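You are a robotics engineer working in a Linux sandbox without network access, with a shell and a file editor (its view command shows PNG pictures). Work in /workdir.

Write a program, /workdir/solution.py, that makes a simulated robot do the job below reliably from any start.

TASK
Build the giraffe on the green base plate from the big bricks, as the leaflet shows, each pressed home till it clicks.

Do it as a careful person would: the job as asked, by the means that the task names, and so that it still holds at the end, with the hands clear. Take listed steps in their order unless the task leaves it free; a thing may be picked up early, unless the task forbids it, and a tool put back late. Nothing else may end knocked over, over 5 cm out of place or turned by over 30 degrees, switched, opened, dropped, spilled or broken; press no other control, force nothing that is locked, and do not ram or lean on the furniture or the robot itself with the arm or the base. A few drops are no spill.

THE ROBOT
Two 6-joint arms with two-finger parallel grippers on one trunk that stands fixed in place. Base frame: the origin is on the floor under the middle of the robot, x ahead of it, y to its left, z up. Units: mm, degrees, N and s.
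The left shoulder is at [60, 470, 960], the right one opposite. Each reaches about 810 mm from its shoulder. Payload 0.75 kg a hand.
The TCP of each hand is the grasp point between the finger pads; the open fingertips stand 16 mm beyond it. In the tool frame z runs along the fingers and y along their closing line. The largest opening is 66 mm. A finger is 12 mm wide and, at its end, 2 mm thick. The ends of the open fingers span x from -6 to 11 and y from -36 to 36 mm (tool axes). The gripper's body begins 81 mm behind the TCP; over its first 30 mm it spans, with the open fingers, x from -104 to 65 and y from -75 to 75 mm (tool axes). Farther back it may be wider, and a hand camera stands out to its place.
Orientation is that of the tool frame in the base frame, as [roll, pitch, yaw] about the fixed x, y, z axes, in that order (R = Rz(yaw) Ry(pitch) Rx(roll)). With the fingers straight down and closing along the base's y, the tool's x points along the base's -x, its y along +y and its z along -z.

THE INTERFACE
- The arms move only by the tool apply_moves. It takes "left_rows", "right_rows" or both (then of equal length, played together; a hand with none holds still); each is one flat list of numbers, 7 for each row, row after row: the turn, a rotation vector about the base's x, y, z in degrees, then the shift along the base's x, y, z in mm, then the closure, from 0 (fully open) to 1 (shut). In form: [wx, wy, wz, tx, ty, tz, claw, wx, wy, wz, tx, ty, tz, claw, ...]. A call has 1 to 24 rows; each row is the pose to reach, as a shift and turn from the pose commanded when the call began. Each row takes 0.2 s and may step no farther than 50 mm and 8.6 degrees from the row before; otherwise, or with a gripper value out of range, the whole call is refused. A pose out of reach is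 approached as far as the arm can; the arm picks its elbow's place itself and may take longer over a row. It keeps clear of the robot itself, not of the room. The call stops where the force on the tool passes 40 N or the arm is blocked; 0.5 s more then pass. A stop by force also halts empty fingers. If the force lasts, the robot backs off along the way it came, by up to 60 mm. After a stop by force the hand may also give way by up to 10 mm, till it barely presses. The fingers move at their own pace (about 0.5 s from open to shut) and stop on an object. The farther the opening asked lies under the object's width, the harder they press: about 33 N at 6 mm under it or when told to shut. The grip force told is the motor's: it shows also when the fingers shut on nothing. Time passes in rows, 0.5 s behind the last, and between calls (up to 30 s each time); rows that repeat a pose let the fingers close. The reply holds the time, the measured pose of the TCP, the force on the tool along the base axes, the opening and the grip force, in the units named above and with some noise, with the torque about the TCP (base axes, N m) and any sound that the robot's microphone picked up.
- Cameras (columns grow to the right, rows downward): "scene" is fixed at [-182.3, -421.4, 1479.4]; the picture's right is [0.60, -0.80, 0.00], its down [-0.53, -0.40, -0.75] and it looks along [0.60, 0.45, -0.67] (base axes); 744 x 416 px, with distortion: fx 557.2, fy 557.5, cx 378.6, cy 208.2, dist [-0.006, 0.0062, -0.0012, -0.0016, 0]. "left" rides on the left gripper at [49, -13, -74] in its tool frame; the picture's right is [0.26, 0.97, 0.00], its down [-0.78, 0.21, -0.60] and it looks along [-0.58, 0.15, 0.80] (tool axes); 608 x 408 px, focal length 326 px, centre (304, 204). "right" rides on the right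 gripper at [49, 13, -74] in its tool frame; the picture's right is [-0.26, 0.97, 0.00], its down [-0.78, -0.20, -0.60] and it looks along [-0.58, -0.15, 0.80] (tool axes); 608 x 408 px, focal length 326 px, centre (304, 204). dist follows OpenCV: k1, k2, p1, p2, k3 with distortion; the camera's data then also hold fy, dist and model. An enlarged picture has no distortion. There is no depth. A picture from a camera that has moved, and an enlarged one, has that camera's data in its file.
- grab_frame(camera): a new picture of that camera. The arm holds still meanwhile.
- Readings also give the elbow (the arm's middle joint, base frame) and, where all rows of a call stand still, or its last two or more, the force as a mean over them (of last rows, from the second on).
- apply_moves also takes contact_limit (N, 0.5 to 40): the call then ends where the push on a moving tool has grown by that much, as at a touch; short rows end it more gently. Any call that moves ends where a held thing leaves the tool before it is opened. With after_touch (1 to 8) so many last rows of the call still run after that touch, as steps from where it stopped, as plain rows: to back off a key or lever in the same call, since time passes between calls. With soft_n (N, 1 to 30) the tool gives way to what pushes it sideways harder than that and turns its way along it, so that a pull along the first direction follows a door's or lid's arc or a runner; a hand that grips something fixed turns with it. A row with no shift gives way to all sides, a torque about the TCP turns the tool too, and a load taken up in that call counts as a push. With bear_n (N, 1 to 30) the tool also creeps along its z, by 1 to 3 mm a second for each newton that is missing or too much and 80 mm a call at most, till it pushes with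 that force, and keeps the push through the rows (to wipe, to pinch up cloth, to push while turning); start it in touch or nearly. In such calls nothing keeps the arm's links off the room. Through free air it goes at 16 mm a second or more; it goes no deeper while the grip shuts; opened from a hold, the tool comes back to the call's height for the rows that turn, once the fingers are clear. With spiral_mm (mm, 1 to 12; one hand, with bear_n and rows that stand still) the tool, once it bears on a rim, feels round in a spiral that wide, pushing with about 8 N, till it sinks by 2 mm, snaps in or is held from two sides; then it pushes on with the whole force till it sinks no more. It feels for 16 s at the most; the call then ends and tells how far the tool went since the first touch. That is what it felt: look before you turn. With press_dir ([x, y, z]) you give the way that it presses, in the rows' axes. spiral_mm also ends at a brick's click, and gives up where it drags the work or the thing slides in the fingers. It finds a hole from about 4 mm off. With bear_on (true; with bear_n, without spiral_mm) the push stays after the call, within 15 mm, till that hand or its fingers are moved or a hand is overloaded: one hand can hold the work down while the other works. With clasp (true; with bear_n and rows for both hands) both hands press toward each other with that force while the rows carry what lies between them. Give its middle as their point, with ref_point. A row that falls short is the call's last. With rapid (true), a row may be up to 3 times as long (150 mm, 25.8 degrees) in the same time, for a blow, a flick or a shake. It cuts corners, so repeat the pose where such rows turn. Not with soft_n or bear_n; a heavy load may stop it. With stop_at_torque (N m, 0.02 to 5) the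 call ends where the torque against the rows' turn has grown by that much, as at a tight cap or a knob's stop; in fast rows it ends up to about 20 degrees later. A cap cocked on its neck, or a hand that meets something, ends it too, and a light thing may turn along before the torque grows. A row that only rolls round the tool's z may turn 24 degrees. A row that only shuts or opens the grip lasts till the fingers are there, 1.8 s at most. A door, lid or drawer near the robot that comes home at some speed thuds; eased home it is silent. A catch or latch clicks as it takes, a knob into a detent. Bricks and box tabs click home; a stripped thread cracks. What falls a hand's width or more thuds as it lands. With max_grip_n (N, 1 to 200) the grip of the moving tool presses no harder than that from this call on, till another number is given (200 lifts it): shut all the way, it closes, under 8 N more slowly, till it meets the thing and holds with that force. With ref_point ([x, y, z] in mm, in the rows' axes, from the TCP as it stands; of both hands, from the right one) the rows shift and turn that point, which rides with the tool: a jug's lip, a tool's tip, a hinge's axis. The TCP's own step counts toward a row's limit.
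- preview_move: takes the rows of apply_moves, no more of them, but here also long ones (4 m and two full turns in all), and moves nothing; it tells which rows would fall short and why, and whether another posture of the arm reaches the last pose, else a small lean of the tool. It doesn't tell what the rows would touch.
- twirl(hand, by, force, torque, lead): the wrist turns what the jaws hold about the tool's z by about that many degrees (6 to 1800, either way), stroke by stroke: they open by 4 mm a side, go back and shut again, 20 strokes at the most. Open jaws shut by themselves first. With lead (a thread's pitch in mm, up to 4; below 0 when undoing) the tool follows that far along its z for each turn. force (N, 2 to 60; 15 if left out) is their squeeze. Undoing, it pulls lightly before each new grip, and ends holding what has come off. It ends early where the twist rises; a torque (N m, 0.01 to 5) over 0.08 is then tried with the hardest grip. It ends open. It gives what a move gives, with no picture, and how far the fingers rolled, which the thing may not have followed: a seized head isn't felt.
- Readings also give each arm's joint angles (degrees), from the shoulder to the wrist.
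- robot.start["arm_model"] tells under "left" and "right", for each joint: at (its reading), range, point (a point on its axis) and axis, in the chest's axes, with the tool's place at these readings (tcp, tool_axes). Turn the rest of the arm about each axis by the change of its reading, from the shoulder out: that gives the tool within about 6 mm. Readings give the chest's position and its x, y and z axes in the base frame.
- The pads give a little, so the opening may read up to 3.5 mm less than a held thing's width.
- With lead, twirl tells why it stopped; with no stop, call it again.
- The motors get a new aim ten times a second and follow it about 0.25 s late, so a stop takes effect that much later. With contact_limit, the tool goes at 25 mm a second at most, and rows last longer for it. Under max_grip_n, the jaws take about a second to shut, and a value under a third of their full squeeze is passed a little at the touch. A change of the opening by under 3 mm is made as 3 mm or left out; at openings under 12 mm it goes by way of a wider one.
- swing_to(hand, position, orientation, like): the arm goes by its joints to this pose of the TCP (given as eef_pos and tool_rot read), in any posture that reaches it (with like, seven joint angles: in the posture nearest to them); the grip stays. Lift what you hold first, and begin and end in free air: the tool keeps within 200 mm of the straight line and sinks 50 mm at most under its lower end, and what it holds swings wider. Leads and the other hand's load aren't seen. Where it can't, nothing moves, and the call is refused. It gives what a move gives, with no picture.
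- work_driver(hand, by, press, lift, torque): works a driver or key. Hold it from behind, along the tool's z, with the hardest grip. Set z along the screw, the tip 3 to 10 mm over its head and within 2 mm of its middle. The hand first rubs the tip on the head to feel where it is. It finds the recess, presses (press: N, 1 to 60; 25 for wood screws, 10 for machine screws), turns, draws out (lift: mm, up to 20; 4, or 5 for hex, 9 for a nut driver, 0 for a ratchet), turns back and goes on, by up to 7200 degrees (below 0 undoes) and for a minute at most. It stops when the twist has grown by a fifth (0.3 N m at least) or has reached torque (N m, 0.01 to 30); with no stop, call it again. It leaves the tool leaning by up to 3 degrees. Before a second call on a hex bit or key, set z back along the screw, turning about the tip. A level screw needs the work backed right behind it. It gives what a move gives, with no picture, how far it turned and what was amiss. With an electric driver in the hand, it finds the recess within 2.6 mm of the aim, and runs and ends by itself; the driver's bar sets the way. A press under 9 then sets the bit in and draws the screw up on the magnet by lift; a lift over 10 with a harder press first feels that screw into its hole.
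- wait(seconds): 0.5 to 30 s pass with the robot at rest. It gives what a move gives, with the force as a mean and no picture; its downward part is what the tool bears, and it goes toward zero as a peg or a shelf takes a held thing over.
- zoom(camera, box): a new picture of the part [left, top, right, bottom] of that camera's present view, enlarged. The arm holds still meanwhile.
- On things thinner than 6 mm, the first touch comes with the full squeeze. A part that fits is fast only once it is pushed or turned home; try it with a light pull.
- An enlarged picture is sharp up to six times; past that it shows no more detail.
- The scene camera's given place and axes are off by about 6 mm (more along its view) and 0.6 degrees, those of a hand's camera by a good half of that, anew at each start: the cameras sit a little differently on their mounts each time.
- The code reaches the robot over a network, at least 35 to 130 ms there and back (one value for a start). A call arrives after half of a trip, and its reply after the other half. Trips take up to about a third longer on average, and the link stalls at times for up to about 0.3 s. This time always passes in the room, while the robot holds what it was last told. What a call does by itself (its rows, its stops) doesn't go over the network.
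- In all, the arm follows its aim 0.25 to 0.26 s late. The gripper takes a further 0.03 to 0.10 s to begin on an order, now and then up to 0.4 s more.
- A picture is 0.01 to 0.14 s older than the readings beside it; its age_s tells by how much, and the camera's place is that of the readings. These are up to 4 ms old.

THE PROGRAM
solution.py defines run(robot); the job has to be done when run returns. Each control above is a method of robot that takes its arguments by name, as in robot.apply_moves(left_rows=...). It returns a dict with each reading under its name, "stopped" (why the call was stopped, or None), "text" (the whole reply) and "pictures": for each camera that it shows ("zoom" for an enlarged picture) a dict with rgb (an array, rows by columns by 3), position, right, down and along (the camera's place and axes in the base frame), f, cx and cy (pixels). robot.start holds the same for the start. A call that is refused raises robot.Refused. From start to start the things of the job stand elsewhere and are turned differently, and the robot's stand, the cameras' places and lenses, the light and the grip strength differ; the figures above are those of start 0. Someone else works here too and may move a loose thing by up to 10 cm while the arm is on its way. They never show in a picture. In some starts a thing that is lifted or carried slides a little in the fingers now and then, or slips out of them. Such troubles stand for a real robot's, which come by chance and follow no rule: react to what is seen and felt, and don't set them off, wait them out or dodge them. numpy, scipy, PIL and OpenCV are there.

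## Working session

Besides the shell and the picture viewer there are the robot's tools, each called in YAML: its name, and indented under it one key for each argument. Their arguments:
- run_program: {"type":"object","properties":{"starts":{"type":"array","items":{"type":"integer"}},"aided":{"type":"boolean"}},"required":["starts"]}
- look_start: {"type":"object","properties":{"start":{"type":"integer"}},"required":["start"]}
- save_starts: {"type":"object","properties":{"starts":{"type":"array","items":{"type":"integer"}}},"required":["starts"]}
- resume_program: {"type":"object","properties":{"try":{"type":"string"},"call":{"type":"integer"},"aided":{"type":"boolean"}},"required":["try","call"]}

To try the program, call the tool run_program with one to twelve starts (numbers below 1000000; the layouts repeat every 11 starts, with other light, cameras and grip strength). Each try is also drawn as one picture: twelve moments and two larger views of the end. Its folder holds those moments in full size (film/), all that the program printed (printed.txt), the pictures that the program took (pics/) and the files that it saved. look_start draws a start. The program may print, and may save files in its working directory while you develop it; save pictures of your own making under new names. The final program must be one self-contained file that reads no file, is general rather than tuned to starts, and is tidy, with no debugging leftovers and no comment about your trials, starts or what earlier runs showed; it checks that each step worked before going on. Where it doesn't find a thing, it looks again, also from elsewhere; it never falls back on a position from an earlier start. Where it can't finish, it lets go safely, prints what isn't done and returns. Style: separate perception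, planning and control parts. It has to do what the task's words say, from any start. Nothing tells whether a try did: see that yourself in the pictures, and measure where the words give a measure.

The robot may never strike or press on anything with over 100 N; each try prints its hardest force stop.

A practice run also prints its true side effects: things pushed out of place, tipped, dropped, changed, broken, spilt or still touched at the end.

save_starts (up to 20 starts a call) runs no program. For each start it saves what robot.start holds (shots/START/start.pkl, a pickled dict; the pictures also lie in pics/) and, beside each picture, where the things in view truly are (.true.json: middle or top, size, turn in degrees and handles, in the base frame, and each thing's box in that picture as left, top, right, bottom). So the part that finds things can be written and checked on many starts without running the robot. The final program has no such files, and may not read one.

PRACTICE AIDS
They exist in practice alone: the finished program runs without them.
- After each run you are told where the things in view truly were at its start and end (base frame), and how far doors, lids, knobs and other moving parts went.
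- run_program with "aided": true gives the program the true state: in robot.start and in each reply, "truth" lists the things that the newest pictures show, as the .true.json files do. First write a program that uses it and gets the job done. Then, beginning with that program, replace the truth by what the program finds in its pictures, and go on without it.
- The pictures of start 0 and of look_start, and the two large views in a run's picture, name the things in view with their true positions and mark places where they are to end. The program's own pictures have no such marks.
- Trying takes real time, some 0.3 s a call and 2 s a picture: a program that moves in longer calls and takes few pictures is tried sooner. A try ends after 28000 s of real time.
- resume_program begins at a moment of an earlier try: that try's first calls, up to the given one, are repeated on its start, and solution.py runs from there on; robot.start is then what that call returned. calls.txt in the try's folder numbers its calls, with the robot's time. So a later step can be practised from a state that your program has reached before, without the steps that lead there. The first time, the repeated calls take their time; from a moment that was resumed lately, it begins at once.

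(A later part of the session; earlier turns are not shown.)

```bash
cd /workdir && wc -l src/*.py && cat src/_head.py src/a_geom.py src/b_shape.py
```

```text
   12 src/_head.py
   70 src/a_geom.py
  112 src/b_shape.py
  203 src/c_fit.py
  143 src/d_find.py
   85 src/f_kin.py
   91 src/g_map.py
  123 src/h_eye.py
  190 src/i_scout.py
  267 src/j_plan.py
  156 src/k_arm.py
  259 src/m_work.py
  211 src/n_job.py
 1922 total
"""Build the giraffe of the leaflet from big bricks on the green base plate."""
import collections
import functools
import itertools
import math

import cv2
import numpy as np
from scipy.optimize import least_squares, minimize
from scipy.spatial.transform import Rotation


# ---------------------------------------------------------------- geometry

def frame(R=None, p=None):
    T = np.eye(4)
    if R is not None:
        T[:3, :3] = R
    if p is not None:
        T[:3, 3] = p
    return T


def inverse(T):
    return frame(T[:3, :3].T, -T[:3, :3].T @ T[:3, 3])


def rotation(vector):
    return Rotation.from_rotvec(vector, degrees=True).as_matrix()


def rotvec(R):
    return Rotation.from_matrix(R).as_rotvec(degrees=True)


def level(x, y, z, yaw=0.0):
    """An upright frame at a place, turned about the vertical."""
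    return frame(rotation([0, 0, yaw]), [x, y, z])


def carry(T, points):
    return np.asarray(points, float) @ T[:3, :3].T + T[:3, 3]


def nudge(T, step):
    """Shift a frame by step[:3] and turn it about its own origin by step[3:]."""
    return frame(rotation(step[3:]) @ T[:3, :3], T[:3, 3] + step[:3])


def raised(T, height):
    return frame(T[:3, :3], T[:3, 3] + [0, 0, height])


def pointing_down(yaw, lean=0.0):
    """The tool's turn for fingers that point down, leaning toward the heading yaw, which its camera also faces."""
    return frame(rotation([0, 0, yaw]) @ rotation([0, 180 - lean, 0]))


def difference(A, B):
    """The step that takes frame B to frame A."""
    return np.concatenate([A[:3, 3] - B[:3, 3], rotvec(A[:3, :3] @ B[:3, :3].T)])


def wrap(angle, period=360.0):
    return (angle + period / 2) % period - period / 2


def heading(vector):
    return math.degrees(math.atan2(vector[1], vector[0]))


def towards(angle):
    return np.array([math.cos(math.radians(angle)), math.sin(math.radians(angle)), 0.0])


def tilt_of(T):
    return math.degrees(math.acos(np.clip(T[2, 2], -1, 1)))


def norm(vector):
    return float(np.linalg.norm(vector))

# ---------------------------------------------------------------- the parts

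PITCH = 16.0
BRICK_HEIGHT = 19.2
PLATE_HEIGHT = 6.4
STUD_HEIGHT = 4.4
STUD_RADIUS = 4.6
STUD_BORE = 2.87
SIDE_PLAY = 0.45
SLOPE_TOE = 6.6


class Shape:
    """A building part: origin in the middle of its foot, x along its length."""

    def __init__(self, name, colour, length, width, height, sloped=False):
        self.name, self.colour, self.height, self.sloped = name, colour, height, sloped
        a, b = (length * PITCH - SIDE_PLAY) / 2, (width * PITCH - SIDE_PLAY) / 2
        self.half = np.array([a, b])
        self.radius = math.hypot(a, b)
        self.period = 360.0 if sloped else 90.0 if length == width else 180.0
        self.studs = np.array([((i - (length - 1) / 2) * PITCH, (j - (width - 1) / 2) * PITCH)
                               for i in range(int(sloped), length) for j in range(width)])
        profile = [(-a, 0), (a, 0), (a, height)]
        profile += [(0, height), (-a, SLOPE_TOE)] if sloped else [(-a, height)]
        self.corners = np.array([(x, y, z) for x, z in profile for y in (-b, b)], float)
        planes, edges = [[0, 1, 0, b], [0, -1, 0, b]], []
        for (x0, z0), (x1, z1) in zip(profile, profile[1:] + profile[:1]):
            normal = np.array([z1 - z0, 0, x0 - x1]) / math.hypot(x1 - x0, z1 - z0)
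            planes.append([*normal, normal @ [x0, 0, z0]])
            edges += [((x0, -b, z0), (x0, b, z0))] + [((x0, y, z0), (x1, y, z1)) for y in (-b, b)]
        self.planes = np.array(planes)
        self._sample(edges)
        ring = np.array([towards(angle)[:2] for angle in range(0, 360, 45)]) * STUD_RADIUS
        tops = (self.studs[:, None] + ring[None]).reshape(-1, 2)
        self.hull = np.vstack([self.corners, np.c_[tops, np.full(len(tops), height + STUD_HEIGHT)]])
        self.foot = np.array([(x, y, 0) for x in np.linspace(-a, a, length + 1) for y in np.linspace(-b, b, width + 1)])

    def _sample(self, edges):
        """Points along all edges and stud rims; each stud and piece of edge is one group."""
        points, tangents, groups = [], [], []
        for number, centre in enumerate(self.studs):
            top = self.height + STUD_HEIGHT
            for radius, z, count in ((STUD_RADIUS, top, 16), (STUD_BORE, top, 16), (STUD_RADIUS, self.height, 16)):
                for angle in (np.arange(count) + 0.5) * 360 / count:
                    points.append(radius * towards(angle) + [*centre, z])
                    tangents.append(towards(angle + 90))
                    groups.append(number)
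        number = len(self.studs)
        for start, end in edges:
            start, end = np.array(start, float), np.array(end, float)
            pieces = max(1, round(norm(end - start) / PITCH))
            count = max(4, round(norm(end - start) / pieces))
            for i in range(pieces * count):
                points.append(start + (i + 0.5) / (pieces * count) * (end - start))
                tangents.append((end - start) / norm(end - start))
                groups.append(number + i // count)
            number += pieces
        self.points, self.tangents, self.groups = np.array(points), np.array(tangents), np.array(groups)

    def width(self, turn):
        """The width between fingers that are turned by a number of right angles from its y axis."""
        return 2 * self.half[1 - round(turn / 90) % 2]

    def distance(self, points):
        """How far points of its own frame lie from the box round it (below zero inside)."""
        top = (self.height + STUD_HEIGHT) / 2
        beyond = np.abs(points - [0, 0, top]) - [*self.half, top]
        return np.linalg.norm(beyond.clip(0), axis=-1) + beyond.max(-1).clip(None, 0)

    def hides(self, points, eye, margin=-0.04, studs=True):
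        """Which points (own frame) lie behind this part as seen from the eye."""
        rays = eye - points
        room = self.planes[:, 3] + margin - points @ self.planes[:, :3].T
        rate = rays @ self.planes[:, :3].T
        reach = room / np.where(np.abs(rate) < 1e-9, 1e-9, rate)
        hidden = np.where(rate < 0, reach, 0).max(1).clip(0) < np.where(rate >= 0, reach, 1).min(1).clip(None, 1)
        if studs:
            rise = np.where(np.abs(rays[:, 2]) < 1e-9, 1e-9, rays[:, 2])
            ends = (np.array([[self.height], [self.height + STUD_HEIGHT + margin]]) - points[:, 2]) / rise
            low, high = ends.min(0).clip(0), ends.max(0)
            open_ = np.nonzero((high > low) & ~hidden)[0]
            if len(open_):
                offset, ray = self.studs[None] - points[open_, None, :2], rays[open_, None, :2]
                along = ((offset * ray).sum(2) / ((ray * ray).sum(2) + 1e-12)).clip(low[open_, None], high[open_, None])
                miss = ((offset - along[..., None] * ray) ** 2).sum(2)
                hidden[open_] = (miss < (STUD_RADIUS + margin) ** 2).any(1)
        return hidden


BASE = Shape("green base plate", "green", 8, 6, PLATE_HEIGHT)
BROWN = Shape("brown 2x2 brick", "brown", 2, 2, BRICK_HEIGHT)
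YELLOW = Shape("yellow 2x2 brick", "yellow", 2, 2, BRICK_HEIGHT)
ORANGE = Shape("orange 2x2 brick", "orange", 2, 2, BRICK_HEIGHT)
BODY = Shape("yellow 2x6 brick", "yellow", 6, 2, BRICK_HEIGHT)
HEAD = Shape("yellow 2x3 brick", "yellow", 3, 2, BRICK_HEIGHT)
RUMP = Shape("orange sloped brick", "orange", 2, 2, BRICK_HEIGHT, sloped=True)
CAP = Shape("brown 2x2 plate", "brown", 2, 2, PLATE_HEIGHT)
SHAPES = (BASE, BROWN, YELLOW, ORANGE, BODY, HEAD, RUMP, CAP)

Step = collections.namedtuple("Step", "shape slot spots")


def step_at(shape, x, layer, spots=(0,)):
    """A part's place on the base plate, and the spots of its top over what carries it."""
    return Step(shape, level(x, 0, PLATE_HEIGHT + layer * BRICK_HEIGHT), [(spot, 0, shape.height) for spot in spots])


LEAFLET = (step_at(BROWN, -32, 0), step_at(BROWN, 32, 0), step_at(YELLOW, -32, 1), step_at(YELLOW, 32, 1),
           step_at(BODY, 0, 2, (-32, 32)), step_at(RUMP, -32, 3, (6,)), step_at(ORANGE, 32, 3), step_at(YELLOW, 32, 4),
           step_at(ORANGE, 32, 5), step_at(HEAD, 40, 6, (-8,)), step_at(CAP, 32, 7))
```

```bash
cd /workdir && cat src/m_work.py
```

```text
# ---------------------------------------------------------------- control: the hands' skills

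HANDS = ("left", "right")
SURVEY_HEIGHT = 280.0
HOVER = 45.0
CAUGHT_HEIGHT = 3.85
CATCH_RADIUS = 0.8
LANDINGS = 30


class Hands:
    """Looking, picking, setting down, raking and pressing, each checked by what is seen, felt and heard."""

    def __init__(self, robot):
        self.link, start = Link(robot), robot.start
        mounts = {hand: inverse(tool_pose(start, hand)) @ View(start["pictures"][hand]).told for hand in HANDS}
        self.world = Map({hand: Chain(start, hand) for hand in HANDS}, mounts)
        self.site = Site(self.world)
        self.scout, self.planner = Scout(self.site), Planner(self.site)
        self.arms = {hand: Arm(self.link, hand, self.world) for hand in HANDS}
        self.eyes = {hand: Eye(self.arms[hand], self.world) for hand in HANDS}
        self.busy = None

    def rest_pose(self, hand):
        x, y, _ = self.world.chains[hand].shoulder
        return level(x + 270, 0.85 * y, self.world.table + SURVEY_HEIGHT + 40) @ pointing_down(0)

    def wake(self):
        for hand, arm in self.arms.items():
            arm.grip(OPENING)
            arm.swing(raised(arm.read_pose, excess(self.rest_pose(hand)[2, 3], arm.read_pose[2, 3])))
        for hand, arm in self.arms.items():
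            arm.go(self.rest_pose(hand))

    def move(self, hand, T):
        arm = self.arms[hand]
        way = self.planner.route(hand, arm.pose, T, arm.gap)
        if way is None:
            raise Mishap("no way was found")
        arm.follow([q for q in way for _ in range(1 + (q is not way[-1]))])

    def park(self):
        if self.busy:
            self.move(self.busy, self.rest_pose(self.busy))
            self.busy = None

    def travel(self, hand, T):
        """Bring a hand to a pose, with the other one out of the way."""
        if self.busy != hand:
            self.park()
        self.busy = hand
        self.move(hand, T)

    def look_at(self, hand, place, height=SURVEY_HEIGHT, swing=0.0):
        T = self.planner.viewpoint(hand, place, height, swing)
        if T is not None:
            self.travel(hand, T)
        return T is not None

    def calibrate(self, hand, places):
        """Find the camera's place on the hand from the fingers against the changing ground."""
        views = [self.eyes[hand].shot().view for place, swing in zip(places, itertools.cycle((25, -25)))
                 if self.look_at(hand, place, swing=swing)]
        if views:
            self.world.mounts[hand] = find_mount(views, self.world.mounts[hand], self.arms[hand].gap)
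        log("mount", hand, len(views), self.world.mounts[hand][:3, 3])  #dbg

    def check_load(self, shot=None):
        """See how the part lies in the fingers; returns its pose in the camera's frame."""
        load = self.site.load
        if self.arms[load.hand].gap < load.shape.half[1]:
            raise Mishap(f"the {load.shape.name} has slipped out")
        points = carry(inverse(self.world.mount(load.hand)) @ load.hold, load.shape.hull)
        pose = self.scout.in_hand(shot or self.eyes[load.hand].shot(points), load)
        if pose is None:
            raise Mishap(f"the {load.shape.name} lies oddly in the fingers")
        return pose

    def pick(self, part, grasp):
        arm, world = self.arms[grasp.hand], self.world
        self.planner.failures[grasp.key] += 1
        log("PICK", part.shape.name, grasp.hand, world.pose(part)[:2, 3], "cost", round(grasp.cost), "lean", grasp.key[-1])  #dbg
        arm.claw = 1 - grasp.gap / OPENING
        for _ in range(3):
            hover = world.pose(part) @ inverse(grasp.hold) @ level(0, 0, -HOVER - 8)
            self.travel(grasp.hand, hover)
            world.loosen(part, [1.5, 1.5, 2.0])
            seen = self.scout.sweep(self.eyes[grasp.hand], hover[:3, 3] + (HOVER + 8) * hover[:3, 2])
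            if part not in seen:
                self.planner.failures[grasp.key] -= any(seen)
                return
            T = world.pose(part) @ inverse(grasp.hold)
            if norm(difference(T @ level(0, 0, -HOVER - 8), arm.pose)) < 9:
                break
        arm.go(raised(T, 24))
        arm.go(T, pace=10)
        for _ in range(4):
            miss = difference(arm.pose, T)
            if abs(miss[2]) < (0.7 if part.shape is CAP else 1.5) and norm(miss[:2]) < 2.0:
                break
            arm.go(T)
        log("  grasp miss", miss)  #dbg
        if norm(miss[:3]) > 5:
            raise Mishap("the fingers met something")
        arm.grip(0)
        log("  gap", arm.gap, arm.read("grasp_force"))  #dbg
        self.site.forget(part)
        if abs(arm.gap + 1 - (grasp.gap - FINGER_PLAY)) > 3:
            arm.grip(grasp.gap)
            raise Mishap(f"the {part.shape.name} was missed")
        hold = inverse(arm.pose) @ world.pose(part)
        hold[1, 3] = 0
        self.site.load = Load(grasp.hand, part.shape, hold)
        self.planner.failures[grasp.key] -= 1
        arm.go(raised(arm.pose, HOVER), pace=20)
        self.check_load()

    def release(self):
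        arm = self.arms[self.site.load.hand]
        arm.ease()
        arm.grip(arm.gap + 1 + FINGER_PLAY)
        self.site.load = None
        arm.go(raised(arm.pose, 12), raised(arm.pose, HOVER), pace=15)

    def set_down(self, pose):
        load = self.site.load
        arm = self.arms[load.hand]
        log("SET DOWN", load.shape.name, pose[:2, 3])  #dbg
        self.travel(load.hand, raised(pose @ inverse(load.hold), HOVER))
        self.check_load()
        T = pose @ inverse(load.hold)
        arm.go(raised(T, 8), pace=20)
        arm.go(raised(T, -1), pace=5, free=False)
        part = Part(load.shape)
        self.world.put(part, arm.pose @ load.hold, [3.0, 3.0, 5.0])
        log("  down miss", difference(arm.pose, T))  #dbg
        self.release()
        self.site.add(part)

    def rake(self, part, rake):
        """Draw a part over the table with the shut fingertips on its top."""
        arm = self.arms[rake.hand]
        log("RAKE", part.shape.name, rake.hand, rake.touch[:3, 3], rake.shift, "lean", round(180 - tilt_of(rake.touch)))  #dbg
        arm.claw = 1.0
        self.travel(rake.hand, raised(rake.touch, 30))
        arm.go(raised(rake.touch, 8), pace=15)
        pressed = raised(rake.touch, -3)
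        arm.go(pressed, pace=5, free=False)
        log("  rake at", difference(arm.pose, rake.touch), arm.read("ft_force"))  #dbg
        before = arm.pose
        arm.go(nudge(pressed, np.r_[rake.shift, 0, 0, 0]), pace=5, free=False)
        log("  raked", difference(arm.pose, before), arm.read("ft_force"))  #dbg
        pose = nudge(self.world.pose(part), np.r_[(arm.pose - before)[:2, 3], 0, 0, 0, 0])
        self.world.put(part, pose, [8.0, 8.0, 20.0])
        arm.ease()
        arm.go(raised(arm.pose, 35), pace=15)
        arm.grip(OPENING)

    def find_base(self, shot, others=()):
        pose = self.scout.base_behind(shot, others)
        if pose is None:
            self.site.forget(self.site.base)
            raise Mishap("the base plate is not where it was")
        return pose

    def sight(self, step, turn):
        """Look at the held part over its place; returns the place's pose and how far the part is off it."""
        shot = self.eyes[self.site.load.hand].shot()
        pose = self.check_load(shot)
        place = self.find_base(shot, [(step.shape, pose)]) @ step.slot @ level(0, 0, 0, turn)
        off = difference(inverse(place) @ pose, np.eye(4))
        log("  off", off)  #dbg
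        return shot.camera @ place, off

    def land(self, arm, place):
        """Lower the held part to just over the studs, bring it true by the wrist, and let it down on them."""
        hold = self.site.load.hold
        point, T = hold[:3, 3], place @ inverse(hold)

        def miss():
            return difference(arm.pose @ hold, raised(place, STUD_HEIGHT))

        if miss()[2] < 5:
            arm.go(raised(T, 12))
        arm.go(raised(T, STUD_HEIGHT + 2.0), pace=4)
        slides = 0
        for _ in range(10):
            off, sink = miss(), arm.point_jacobian(point)[:3, 1]
            landing = off[:3] - sink * max(off[2], 0) / sink[2]
            log("   at", off, "landing", landing[:2])  #dbg
            slides += off[2] < 0.15
            if off[2] > 1.5 and norm(landing[:2]) < 1.2:
                arm.follow([arm.joints + (0.8 - off[2]) / sink[2] * np.eye(6)[1]])
            elif norm(landing[:2]) < 0.4 and abs(off[5]) < 0.6 or off[2] < CAUGHT_HEIGHT - STUD_HEIGHT or slides > 2:
                break
            else:
                arm.trim(point, -landing, -off[5], free=off[2] > 0.3)
        aim = arm.aimed_joints
        aim[1] = max(aim[1], (arm.joints + arm.middle + DEAD_BAND)[1]) + 0.45
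        arm.play([aim] * 2)
        log("   landed", miss(), arm.read("ft_force"))  #dbg

    def push(self, arm, point, forces):
        """Press down harder and harder till a click is heard, and once more."""
        aim, clicks = arm.aimed_joints, self.link.clicks
        for force in forces:
            clicked = self.link.clicks > clicks
            arm.play([aim + arm.push_aims(point, force)] * 2)
            log("   push", force, carry(arm.pose, point), arm.read("ft_force"), self.link.clicks)  #dbg
            if clicked:
                break

    def seat(self, step, turn):
        """Set the held part on its studs, trying until they catch, and press it down."""
        load = self.site.load
        arm = self.arms[load.hand]
        log("SEAT", step.shape.name, load.hand, turn)  #dbg
        place = self.world.pose(self.site.base) @ step.slot @ level(0, 0, 0, turn)
        self.travel(load.hand, raised(place @ inverse(load.hold), 26))
        place, off = self.sight(step, turn)
        for attempt in range(LANDINGS):
            if tilt_of(place @ inverse(load.hold)) < 166:
                break
            self.land(arm, place)
            place, off = self.sight(step, turn)
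            if off[2] > CAUGHT_HEIGHT - 0.3 and norm(off[:2]) < CATCH_RADIUS + 0.2:
                aim = arm.aimed_joints
                arm.play([aim + arm.push_aims(load.hold[:3, 3], 6)] * 2)
                place, off = self.sight(step, turn)
            if off[2] < CAUGHT_HEIGHT and norm(off[:2]) < CATCH_RADIUS:
                log("  CAUGHT after", attempt + 1)  #dbg
                return self.push(arm, load.hold[:3, 3], (5, 10, 15, 20, 24))
        raise Mishap(f"the {step.shape.name} would not catch on its studs")

    def inspect(self, hand, T):
        """Look at the part put on last from over a pose; how far it stands over its place, or None if it is not there."""
        arm = self.arms[hand]
        if self.busy != hand or norm(difference(raised(T, HOVER), arm.pose)) > 15:
            self.travel(hand, raised(T, HOVER))
        shot = self.eyes[hand].shot()
        return self.scout.last_built(shot, self.find_base(shot))

    def thumb(self, hand, T, step):
        """Press a part home from above with the shut fingertips, the tool turned as at a pose."""
        arm, clicks = self.arms[hand], self.link.clicks
        tip = np.array([PAD_MIDDLE, 0, TIP_DEPTH])
        arm.grip(0)
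        for spot in step.spots:
            touch = frame(T[:3, :3], carry(self.world.pose(self.site.base) @ step.slot, spot)) @ level(*-tip)
            arm.go(raised(touch, 16))
            arm.go(raised(touch, 7), pace=4)
            arm.go(raised(touch, 1), pace=3, free=False)
            log("  THUMB", difference(arm.pose, touch))  #dbg
            self.push(arm, tip, (8, 16, 22, 27) + (31,) * (self.link.clicks == clicks))
            log("  TIP", difference(arm.pose, touch))  #dbg
            arm.ease()
            arm.go(raised(touch, 16))
        arm.go(raised(T, HOVER))
        arm.grip(OPENING)
```

```bash
cd /workdir && cat src/n_job.py
```

```text
# ---------------------------------------------------------------- the job

MOST_ACTIONS = 20


class Unfinished(Exception):
    """The job cannot be carried on."""


class Job:
    """Works through the leaflet; each action is chosen anew from what is known of the table."""

    def __init__(self, robot):
        self.hands = Hands(robot)
        self.site, self.world, self.planner = self.hands.site, self.hands.world, self.hands.planner
        self.last_place = None
        self.done = self.clicks = self.pressed = 0

    def lookouts(self, hand, side=0.35):
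        """Places on the table ahead of an arm, part way out to its shoulder's side."""
        x, y, _ = self.world.chains[hand].shoulder
        return [np.array([x + ahead, side * y, 0]) for ahead in (270, 370, 470, 560)]

    def survey(self):
        self.hands.wake()
        for hand in HANDS:
            self.hands.calibrate(hand, self.lookouts(hand)[::-1])
            for place in self.lookouts(hand):
                if self.hands.look_at(hand, place):
                    self.hands.scout.sweep(self.hands.eyes[hand])
        self.search(*SHAPES, fully=True)
        self.site.note_ground()
        if self.site.base in self.site.parts and self.world.pose(self.site.base)[0, 0] < 0:
            self.world.mean[self.world.slots[self.site.base][2]] += 180
        log("table", self.world.table, [(h, self.world.offsets(h)) for h in HANDS], +self.site.missing())  #dbg

    def search(self, *shapes, fully=False):
        """Look from more and more places until a part of each shape is known (or, fully, all of them)."""
        load, views = self.site.load, []
        if self.last_place is not None:
            for (x, y), height in zip(((0, 0), (-80, 0), (80, 0), (0, 120), (0, -120)), (200, 200, 200, 240, 240)):
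                place = self.last_place + [x, y, 0]
                views += [(min(HANDS, key=lambda hand: norm(place - self.world.chains[hand].shoulder)), place, height, 0)]
        for side, swing in ((0.05, 0), (0.35, 30), (0.7, 0), (0.35, -30), (0.1, 60)):
            views += [(hand, place, SURVEY_HEIGHT, swing) for hand in HANDS for place in self.lookouts(hand, side)]
        for hand, place, height, swing in views:
            missing, known = self.site.missing(), {part.shape for part in self.site.parts}
            if all(missing[shape] <= 0 or not fully and shape in known for shape in shapes):
                break
            hand = load.hand if load else hand
            log("SEARCH", [s.name for s in shapes if missing[s] > 0], hand, place)  #dbg
            if any(self.hands.look_at(hand, place, lift, swing) for lift in (height, SURVEY_HEIGHT)):
                self.hands.scout.sweep(self.hands.eyes[hand])
        return all(any(part.shape is shape for part in self.site.parts) for shape in shapes)

    def next_use(self, shape):
        return next(step for step in LEAFLET[len(self.site.built):] if step.shape is shape)

    def setting(self, shape, part=None):
        """What a new place for a part must keep clear of, and the hands that will build it in."""
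        shift, _ = self.planner.base_shift()
        base, step = nudge(self.world.pose(self.site.base), np.r_[shift, 0, 0, 0]), self.next_use(shape)
        count = [other is step for other in LEAFLET].index(True)
        solids = self.site.solids(but=part) + self.planner.swept(shift) + self.planner.finished(base, count)
        return solids, self.planner.builders(step, base)

    def shift_part(self, part, worst):
        """Take up a part for which there is a place with at most that many moves to go; else rake it nearer."""
        pose, (solids, builders) = self.world.pose(part), self.setting(part.shape, part)
        grasps = [grasp for hand in HANDS for grasp in self.planner.grasps(hand, part.shape, pose, self.site.solids(but=part))]
        for allowed in range(worst + 1):
            for grasp in sorted(grasps, key=lambda grasp: grasp.cost):
                if self.planner.resting_place(grasp.hand, part.shape, grasp.hold, pose[:3, 3], solids + [(part.shape, pose)],
                                              builders, allowed) is not None:
                    self.last_place = pose[:3, 3]
                    return self.hands.pick(part, grasp)
        self.draw(part)

    def draw(self, part, shift=None):
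        rake = self.planner.rake(part, shift)
        if rake is None:
            raise Unfinished(f"the {part.shape.name} is out of reach")
        self.last_place = self.world.pose(part)[:3, 3]
        if self.observe(rake.hand, part):
            self.hands.rake(part, self.planner.rake(part, shift) or rake)
            self.observe(rake.hand, part)

    def observe(self, hand, part):
        """Look at a part from near by; True if it is still about where it was."""
        place = self.world.pose(part)[:3, 3]
        for height, swing in ((130, 0), (190, 0), (130, 40), (SURVEY_HEIGHT, 0)):
            if self.hands.look_at(hand, place, height, swing) and part in self.hands.scout.sweep(self.hands.eyes[hand], place):
                return norm(self.world.pose(part)[:3, 3] - place) < 12
            if part not in self.site.parts:
                return False
        self.site.forget(part)
        return False

    def fetch(self, step):
        """With empty hands: make room, bring the base plate within reach, or take up a part for this step."""
        site, planner, base = self.site, self.planner, self.world.pose(self.site.base)
        shift, in_way = planner.base_shift()
        if shift.any():
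            return self.shift_part(in_way[0], 2) if in_way else self.draw(site.base, shift)
        builders = planner.builders(step, base)
        if not builders:
            raise Unfinished("the base plate is out of reach")
        choices = []
        for part in site.loose:
            pose, solids = self.world.pose(part), site.solids(but=part)
            if part.shape is step.shape:
                choices.append((planner.moves_needed(part.shape, pose, solids, builders), part))
            elif (planner.moves_needed(part.shape, pose, solids + planner.finished(base, len(site.built) + 1), [])[0]
                  > planner.moves_needed(part.shape, pose, solids, [])[0]):
                return self.shift_part(part, 2)
        (moves, _), part = min(choices, key=lambda choice: choice[0])
        if moves:
            return self.shift_part(part, moves - 1)
        pose = self.world.pose(part)
        self.last_place = pose[:3, 3]
        self.hands.pick(part, min(planner.direct_grasps(part.shape, pose, site.solids(but=part), builders), key=lambda g: g.cost))

    def deliver(self, step):
        """With a part in hand: build it in if that is due and can be done, or else set it down at a better place."""
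        load, planner, base = self.site.load, self.planner, self.world.pose(self.site.base)
        due = load.shape is step.shape and not planner.base_shift()[0].any()
        seating = planner.seating(load.hand, step, load.hold, base) if due else None
        if seating:
            self.last_place = base[:3, 3]
            self.clicks, self.pressed = self.hands.link.clicks, 0
            self.hands.seat(step, seating[1])
            self.site.set_built(len(self.site.built) + 1)
            return self.hands.release()
        solids, builders = self.setting(load.shape)
        here = self.hands.arms[load.hand].pose[:3, 3]
        pose = planner.resting_place(load.hand, load.shape, load.hold, here, solids, builders, 3)
        if pose is None:
            raise Unfinished(f"there is no room to set the {load.shape.name} down")
        self.last_place = pose[:3, 3]
        self.hands.set_down(pose)

    def settle(self, step):
        """See that a part that was put on has clicked and sits flat; press it again if not."""
        hand = self.hands.busy or HANDS[0]
        stance = self.planner.stance(step, hand, self.hands.arms[hand].pose)
        if stance is None:
            raise Unfinished("the base plate is out of reach")
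        rise, clicked = self.hands.inspect(*stance), self.hands.link.clicks > self.clicks
        if rise is None:
            self.site.set_built(self.done)
            raise Mishap(f"the {step.shape.name} is not on its place")
        if rise < 2.8 and (clicked or self.pressed >= 3):
            log("BUILT", step.shape.name, self.hands.link.clicks - self.clicks)  #dbg
            self.done += 1
        elif self.pressed >= 4:
            raise Unfinished(f"the {step.shape.name} does not go home")
        else:
            self.pressed += 1
            self.hands.thumb(*stance, step)

    def recover(self):
        """After a mishap: get the working hand into free air, and note if it has lost its part."""
        if self.hands.busy:
            arm, load = self.hands.arms[self.hands.busy], self.site.load
            self.last_place = arm.pose[:3, 3] * [1, 1, 0]
            if load and arm.gap < load.shape.half[1]:
                self.site.load = None
            if arm.pose[2, 3] < self.world.table + TALLEST_THING:
                arm.go(raised(arm.pose, 30), pace=15, free=False)
            arm.swing(arm.chain.forward(arm.joints + SAG))
            if not self.site.load:
                arm.grip(OPENING)

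    def act(self, step):
        site = self.site
        action = self.deliver if site.load else self.settle if len(site.built) > self.done else self.fetch
        for shape in [BASE] + [step.shape] * (action == self.fetch):
            if not self.search(shape):
                raise Unfinished(f"the {shape.name} was not found")
        if site.base in site.parts:
            site.note_ground()
            action(step)

    def build(self):
        self.survey()
        for number, step in enumerate(LEAFLET):
            for _ in range(MOST_ACTIONS):
                try:
                    self.act(step)
                except Mishap as mishap:
                    print(f"Step {number + 1}: {mishap}; trying again.")
                    self.recover()
                if self.done > number:
                    break
            else:
                raise Unfinished(f"the {step.shape.name} could not be put on")

    def withdraw(self):
        self.hands.park()


def run(robot):
    begin(robot)  #dbg
    job = Job(robot)
    try:
        job.build()
        print("The giraffe is built.")
    except (Unfinished, Mishap) as reason:
        left = ", ".join(step.shape.name for step in LEAFLET[job.done:])
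        print(f"Not finished: {reason}. Still to be put on: {left}.")
    job.withdraw()
```

```bash
cd /workdir && cat src/c_fit.py src/d_find.py
```

```text
# ---------------------------------------------------------------- perception: pictures and model fits

class View:
    """One picture with its pinhole model; poses given to it are in the camera's frame."""

    def __init__(self, picture):
        self.rgb = np.asarray(picture["rgb"])
        self.height, self.width = self.rgb.shape[:2]
        self.f = float(picture["f"])
        self.centre = np.array([picture["cx"], picture["cy"]], float) - 0.5
        u, _, vt = np.linalg.svd(np.array([picture["right"], picture["down"], picture["along"]], float).T)
        self.told = frame(u @ vt, picture["position"])
        self.blocked = np.zeros((self.height, self.width), bool)
        self._levels = {}

    def project(self, points):
        return points[..., :2] / np.maximum(points[..., 2:], 1.0) * self.f + self.centre

    def rays(self, pixels):
        flat = (np.asarray(pixels, float) - self.centre) / self.f
        return np.concatenate([flat, np.ones(flat.shape[:-1] + (1,))], -1)

    def layer(self, blur):
        """Smoothed picture, its edge directions (doubled angle) and its noise."""
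        blur = max(0.7, round(blur * 4) / 4)
        if blur not in self._levels:
            image = cv2.GaussianBlur(np.sqrt(self.rgb.astype(np.float32) + 12) * 20, (0, 0), blur)
            gx, gy = (cv2.Sobel(image, cv2.CV_32F, *order, ksize=3, scale=0.125) for order in ((1, 0), (0, 1)))
            xx, yy, xy = (gx * gx).sum(2), (gy * gy).sum(2), (gx * gy).sum(2)
            noise = max(math.sqrt(np.percentile((xx + yy)[::3, ::3], 40)), 0.5 / blur)
            power = xx + yy + (3 * noise) ** 2
            self._levels[blur] = image, np.dstack([(xx - yy) / power, 2 * xy / power]), noise
        return self._levels[blur]


class Model:
    """Parts fixed to each other, as (shape, pose) pairs in a common frame."""

    def __init__(self, parts):
        self.parts = list(parts)
        self.points = np.vstack([carry(T, s.points) for s, T in self.parts])
        self.tangents = np.vstack([s.tangents @ T[:3, :3].T for s, T in self.parts])
        self.groups = np.concatenate([s.groups + 1000 * i for i, (s, _) in enumerate(self.parts)])
        self.on_stud = np.concatenate([s.groups < len(s.studs) for s, _ in self.parts])
        self.owner = self.groups // 1000

    def visible(self, view, pose, others=()):
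        """Indices of the edge points in sight; others are (shape, pose in the camera) that may hide some."""
        seen = carry(pose, self.points)
        pixels = view.project(seen)
        keep = np.nonzero((seen[:, 2] > 15) & (pixels > 3).all(1)
                          & (pixels < [view.width - 4, view.height - 4]).all(1))[0]
        keep = keep[~view.blocked[pixels[keep, 1].astype(int), pixels[keep, 0].astype(int)]]
        for shape, T, margin in [(s, pose @ T, -0.04) for s, T in self.parts] + [(s, T, 0.8) for s, T in others]:
            back = inverse(T)
            keep = keep[~shape.hides(carry(back, seen[keep]), back[:3, 3], margin)]
        return keep


@functools.lru_cache(None)
def model_of(shape):
    return Model([(shape, np.eye(4))])


class Trace:
    """The visible edge points of a model as they fall into a picture."""

    def __init__(self, view, model, pose, index):
        self.view, self.index, self.pose = view, index, pose
        self.points = carry(pose, model.points[index])
        self.pixels = view.project(self.points)
        along = view.project(self.points + 0.1 * model.tangents[index] @ pose[:3, :3].T) - self.pixels
        self.along = along / (np.linalg.norm(along, axis=1, keepdims=True) + 1e-9)
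        self.across = self.along[:, ::-1] * [-1, 1]
        self.doubled = np.c_[self.across[:, 0] ** 2 - self.across[:, 1] ** 2, 2 * self.across.prod(1)]
        self.scale = view.f / np.median(self.points[:, 2])

    def jacobian(self, rows, directions):
        """Pixel motion of some points along given directions for a step of the pose."""
        points = self.points[rows]
        pull = np.c_[directions, -(directions * points[:, :2]).sum(1) / points[:, 2]] * self.view.f / points[:, 2:]
        return np.c_[pull, np.radians(np.cross(points - self.pose[:3, 3], pull))]

    def agreement(self, blur, rows=slice(None), shifts=None):
        """How well the picture's edges run along the model's, for each point (and pixel shift)."""
        field = self.view.layer(blur)[1]
        grid = self.pixels[rows, None] + (np.zeros((1, 1, 2)) if shifts is None else shifts)
        return (sample(field, grid) * self.doubled[rows, None]).sum(2)


def sample(image, grid):
    grid = grid.astype(np.float32)
    return cv2.remap(image, grid[..., 0], grid[..., 1], cv2.INTER_LINEAR, borderMode=cv2.BORDER_REPLICATE)


def robust_step(jacobian, offsets, weights, widths, prior, pulled):
    """Pose step that explains most offsets; prior is an information matrix about the step `pulled`."""
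    step = np.zeros(6)
    for width in widths:
        trust = weights / (1 + ((offsets - jacobian @ step) / width) ** 2) ** 2 / widths[-1] ** 2
        information = jacobian.T @ (jacobian * trust[:, None]) + prior
        step = np.linalg.solve(information, jacobian.T @ (trust * offsets) + prior @ pulled)
    return step, information


def match_groups(trace, model, span):
    """Shift each stud and each piece of edge by itself, up to span mm, onto the picture."""
    blur = max(0.7, 0.3 * trace.scale)
    count = int(np.clip(span * trace.scale / blur, 2, 14))
    steps = np.arange(-count, count + 1) * span * trace.scale / count
    square = np.stack(np.meshgrid(steps, steps), -1).reshape(-1, 2)
    groups = model.groups[trace.index]
    rows, directions, offsets, weights = [], [], [], []
    for group in np.unique(groups):
        members = np.nonzero(groups == group)[0]
        stud = model.on_stud[trace.index[members[0]]]
        if len(members) < (20 if stud else 5):
            continue
        middle = members[len(members) // 2]
        shifts = square if stud else steps[:, None] * trace.across[middle]
        score = trace.agreement(blur, members, shifts[None]).mean(0)
        nearness = 1 - 0.3 * (shifts ** 2).sum(1) / steps[-1] ** 2
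        best = np.argmax(score * nearness)
        close = (np.linalg.norm(shifts - shifts[best], axis=1) < 0.8 * trace.scale + steps[1] - steps[0])
        share = np.clip(score - 0.85 * score[best], 0, None) * close
        if score[best] < 0.2:
            continue
        shift = share @ shifts / share.sum()
        for direction in np.eye(2) if stud else [trace.across[middle]]:
            rows.append(members[np.argmax(trace.points[members] @ trace.pose[:3, 2])] if stud else middle)
            directions.append(direction)
            offsets.append(shift @ direction)
            weights.append(score[best] * (1.0 if stud else 0.6))
    if len(rows) < 4:
        return None
    return trace.jacobian(rows, np.array(directions)), np.array(offsets), np.array(weights)


def match_points(trace, span):
    """The nearest picture edge across each model point, to a fraction of a pixel."""
    image, _, noise = trace.view.layer(0.15 * trace.scale)
    count = max(2, round(span * trace.scale))
    steps = np.arange(-count - 2, count + 3)
    line = trace.pixels[:, None] + steps[None, :, None] * trace.across[:, None]
    profile = sum(sample(image, line + side * trace.scale * trace.along[:, None]) for side in (-0.4, 0, 0.4)) / 3
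    slope = np.linalg.norm(profile[:, 2:] - profile[:, :-2], axis=2) / 2
    before, here, after = slope[:, :-2], slope[:, 1:-1], slope[:, 2:]
    merit = np.where((here >= before) & (here > after), np.minimum(here, 8 * noise), 0)
    merit = merit * np.exp(-0.5 * (steps[2:-2] / (0.7 * count)) ** 2)
    pick = np.arange(len(merit)), merit.argmax(1)
    bend = np.minimum(before[pick] - 2 * here[pick] + after[pick], -1e-6)
    found = merit[pick] > 0
    offsets = np.where(found, steps[2:-2][pick[1]] + 0.5 * (before[pick] - after[pick]) / bend, 0)
    return offsets, found * np.clip((here[pick] / noise - 1) / 3, 0, 1)


def align(view, model, pose, leeway, others=(), span=7.5):
    """Slide a pose along the line of sight (by up to leeway) and across it, till the model as a whole matches best."""
    index = model.visible(view, pose, others)
    if len(index) < 25:
        return pose
    index = index[::1 + len(index) // 300]
    trace = Trace(view, model, pose, index)
    middle, blur = trace.points.mean(0), max(0.7, 0.35 * trace.scale)
    stride = 0.6 / np.linalg.norm(trace.points - middle, axis=1).max()
    count = round(leeway / norm(middle) / stride)
    steps = np.arange(-span, span + 0.1, 0.625) * trace.scale
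    shifts, best = np.stack(np.meshgrid(steps, steps), -1).reshape(-1, 2), (-1.0, pose)
    for share in stride * np.arange(-count, count + 1):
        trace = Trace(view, model, nudge(pose, np.r_[share * middle, 0, 0, 0]), index)
        scores = trace.agreement(blur, shifts=shifts[None]).mean(0)
        if scores.max() > best[0]:
            best = scores.max(), nudge(trace.pose, np.r_[shifts[scores.argmax()] / trace.scale, 0, 0, 0, 0])
    return best[1]


Fit = collections.namedtuple("Fit", "pose score count information")
NO_FIT = Fit(None, 0.0, 0, None)


def fit_model(view, model, pose, spans=(2.5, 1.2), doubt=(5.0, 3.0), others=()):
    """Refine a pose in the camera's frame: first by whole studs and edges, then point by point."""
    prior = np.diag(np.repeat(1 / np.square(doubt), 3))
    first = pose
    for span, coarse in [(s, True) for s in spans] + [(s, False) for s in (0.8, 0.6, 0.5, 0.5)]:
        index = model.visible(view, pose, others)
        if len(index) < 25:
            return NO_FIT
        trace = Trace(view, model, pose, index)
        if coarse:
            matches = match_groups(trace, model, span)
            if matches is None:
                return NO_FIT
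            widths = np.geomspace(span, 0.4, 8) * trace.scale
        else:
            offsets, weights = match_points(trace, span)
            matches = trace.jacobian(slice(None), trace.across), offsets, 0.25 * weights
            widths = np.geomspace(0.5, 0.2, 4) * max(trace.scale, 2.5)
        step, information = robust_step(*matches, widths, prior, difference(first, pose))
        pose = nudge(pose, step)
    trace = Trace(view, model, pose, index)
    return Fit(pose, float(trace.agreement(0.2 * trace.scale).mean()), len(index), information)


# ---------------------------------------------------------------- perception: colours, outlines and fingers

TIP_DEPTH = 16.0
PAD_MIDDLE = 3.5

Blob = collections.namedtuple("Blob", "colour mask rim centre area")
Outline = collections.namedtuple("Outline", "pose overlap in_sight")


def colour_masks(view):
    """Pixels of each brick colour and of the bare table, judged against the white of the table."""
    image = cv2.GaussianBlur(view.rgb.astype(np.float32), (0, 0), 1.0) + 4
    value = image.max(2)
    pale = (image.min(2) > 0.75 * value) & (value >= np.percentile(value, 60)) & ~view.blocked
    white = np.median(image[pale], 0) if pale.sum() > 200 else np.full(3, 180.0)
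    red, green, blue = np.moveaxis(image / white, 2, 0)
    depth = 1 - blue / red
    hue = (green - blue) / np.maximum(red - blue, 1e-3)
    warm = (depth > 0.2) & (hue > 0.12) & (hue < 0.85) & (red > 0.1)
    brown = warm & (hue < 0.55) & (depth < 0.6) & (red < 0.62)
    masks = {"green": (green > 1.3 * red) & (green > 1.15 * blue) & (green > 0.1), "brown": brown,
             "orange": warm & (hue < 0.5) & (depth > 0.45) & ~brown,
             "yellow": warm & (hue >= 0.5) & (depth > 0.5) & ~brown,
             "bare": (np.abs(depth) < 0.12) & (np.abs(1 - green / red) < 0.1) & (red > 0.4)}
    kernel = np.ones((3, 3), np.uint8)
    return {name: cv2.morphologyEx(cv2.morphologyEx((mask & ~view.blocked).astype(np.uint8), cv2.MORPH_CLOSE, kernel),
                                   cv2.MORPH_OPEN, kernel).astype(bool) for name, mask in masks.items()}


def grown(mask, pixels):
    return cv2.dilate(mask.astype(np.uint8), np.ones((2 * round(pixels) + 1,) * 2, np.uint8)).astype(bool)


def find_blobs(view, masks, smallest=120):
    """Patches of one colour; the rim holds the points of the outline where nothing hides the patch."""
    blobs, hidden = [], view.blocked.copy()
    hidden[[0, -1], :] = hidden[:, [0, -1]] = True
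    for colour in dict.fromkeys(shape.colour for shape in SHAPES):
        mask = masks[colour].astype(np.uint8)
        covering = grown(hidden | (colour == "green") * (masks["yellow"] | masks["orange"] | masks["brown"]), 3)
        for contour in cv2.findContours(mask, cv2.RETR_EXTERNAL, cv2.CHAIN_APPROX_NONE)[0]:
            area = cv2.contourArea(contour)
            points = contour[:, 0]
            free = ~covering[points[:, 1], points[:, 0]]
            if area < smallest or free.sum() < 20:
                continue
            filled = cv2.drawContours(np.zeros_like(mask), [contour], 0, 1, -1).astype(bool)
            rim = points[free][::max(1, free.sum() // 70)].astype(float)
            blobs.append(Blob(colour, filled, rim, np.argwhere(filled).mean(0)[::-1], area))
    return blobs


def silhouette(view, points):
    return cv2.convexHull(view.project(points).astype(np.float32))[:, 0].astype(float)


def fill(view, polygon):
    corners = np.round(np.clip(polygon, -5000, 5000) * 8).astype(np.int32)
    return cv2.fillConvexPoly(np.zeros(view.blocked.shape, np.uint8), corners, 1, shift=3).astype(bool)


def outside(polygon, pixels):
    """How far each pixel lies outside a convex polygon (below zero inside)."""
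    sides = np.roll(polygon, -1, 0) - polygon
    normals = sides[:, ::-1] * [1, -1] / (np.linalg.norm(sides, axis=1, keepdims=True) + 1e-9)
    return (pixels @ normals.T - (polygon * normals).sum(1)).max(1)


def ground_point(view, camera, pixel, height):
    """Where the ray through a pixel meets a level plane, or None."""
    ray = camera[:3, :3] @ view.rays(pixel)
    return camera[:3, 3] + ray * (height - camera[2, 3]) / ray[2] if ray[2] < -0.2 else None


def fit_outline(view, camera, shape, blob, table, leeway):
    """The upright pose of a part whose silhouette best matches a blob; leeway is the doubt of its height."""
    middle = ground_point(view, camera, blob.centre, table + shape.height / 2)
    if middle is None:
        return Outline(None, 0.0, 0.0)
    back, scale = inverse(camera), view.f / norm(middle - camera[:3, 3])

    def misses(x):
        polygon = silhouette(view, carry(back @ level(*x), shape.hull))
        return (outside(polygon, blob.rim) + 0.5) / scale

    best = Outline(None, 0.0, 0.0)
    for yaw in np.arange(0, shape.period, 30.0):
        first = state = np.array([*middle[:2], table, yaw])
        prior = np.diag(1 / np.square([30.0, 30.0, leeway / 4, 60.0]))
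        for width in np.geomspace(shape.radius / 2, 1.0, 8):
            now = misses(state)
            jacobian = np.array([misses(state + 0.3 * step) - now for step in np.eye(4)]).T / 0.3
            trust = 1 / (1 + (now / width) ** 2)
            state = state - np.linalg.solve(jacobian.T @ (jacobian * trust[:, None]) + prior,
                                            jacobian.T @ (trust * now) + prior @ (state - first))
        polygon = silhouette(view, carry(back @ level(*state), shape.hull))
        drawn = fill(view, polygon) & ~view.blocked
        overlap = (drawn & blob.mask).sum() / (drawn | blob.mask).sum()
        if overlap > best.overlap:
            best = Outline(level(*state), float(overlap), drawn.sum() / cv2.contourArea(polygon.astype(np.float32)))
    return best


def finger_edges(gap, length):
    """For each finger, the edges that outline its end in the tool's frame: tip, near side and far side."""
    for side in (-1, 1):
        near, far, back = (np.array([x, side * (gap / 2 + y), TIP_DEPTH]) for x, y in ((-0.9, 0), (9, 0), (9, 1.8)))
        yield [(near, far), (near, near + length * np.array([-0.35, side * 0.094, -1])),
               (back, back + length * np.array([0.2, side * 0.445, -1]))]


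def finger_mask(view, mount, gap):
    """The part of a hand camera's picture that the fingers may cover."""
    mask = np.zeros_like(view.blocked)
    for _, near, far in finger_edges(gap, 30.0):
        ends = view.project(carry(inverse(mount), [*near, *far])).reshape(2, 2, 2)
        mask |= fill(view, cv2.convexHull(np.vstack([ends[:, 0], ends[:, 0] + 8 * (ends[:, 1] - ends[:, 0])])
                                          .astype(np.float32))[:, 0])
    return grown(mask, view.f / 80)


def find_mount(views, mount, gap):
    """The camera's true place on the hand, from where the open fingers stand in several pictures."""
    bright = np.max([view.rgb.max(2) for view in views], 0).astype(np.float32)
    bright = np.clip(bright, 0, np.percentile(bright, 60))
    points, inward = [], []
    for edges in finger_edges(gap, 28.0):
        middle = np.mean([edges[1][1], edges[2][1], *edges[0]], 0)
        for (start, end), count in zip(edges, (8, 12, 12)):
            points += [(start + t * (end - start), start + (t + 0.01) * (end - start), middle)
                       for t in np.linspace(0.15, 0.85, count)]
    here, ahead, middle = np.moveaxis(carry(inverse(mount), points), 1, 0)
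    along = views[0].project(ahead) - views[0].project(here)
    inward = along[:, ::-1] * [-1, 1] / np.linalg.norm(along, axis=1, keepdims=True)
    inward *= np.sign(((views[0].project(middle) - views[0].project(here)) * inward).sum(1, keepdims=True))
    best = np.zeros(3)
    for step, blur in ((2.0, 3.0), (0.5, 1.2), (0.12, 1.0)):
        image = cv2.GaussianBlur(bright, (0, 0), blur)
        shifts = best + step * np.array(list(itertools.product(range(-6, 7), repeat=3)))
        pixels = views[0].project(here[None] - (shifts @ mount[:3, :3])[:, None])
        best = shifts[np.argmax((sample(image, pixels - blur * inward) - sample(image, pixels + blur * inward)).mean(1))]
    return frame(mount[:3, :3], mount[:3, 3] + best)
```

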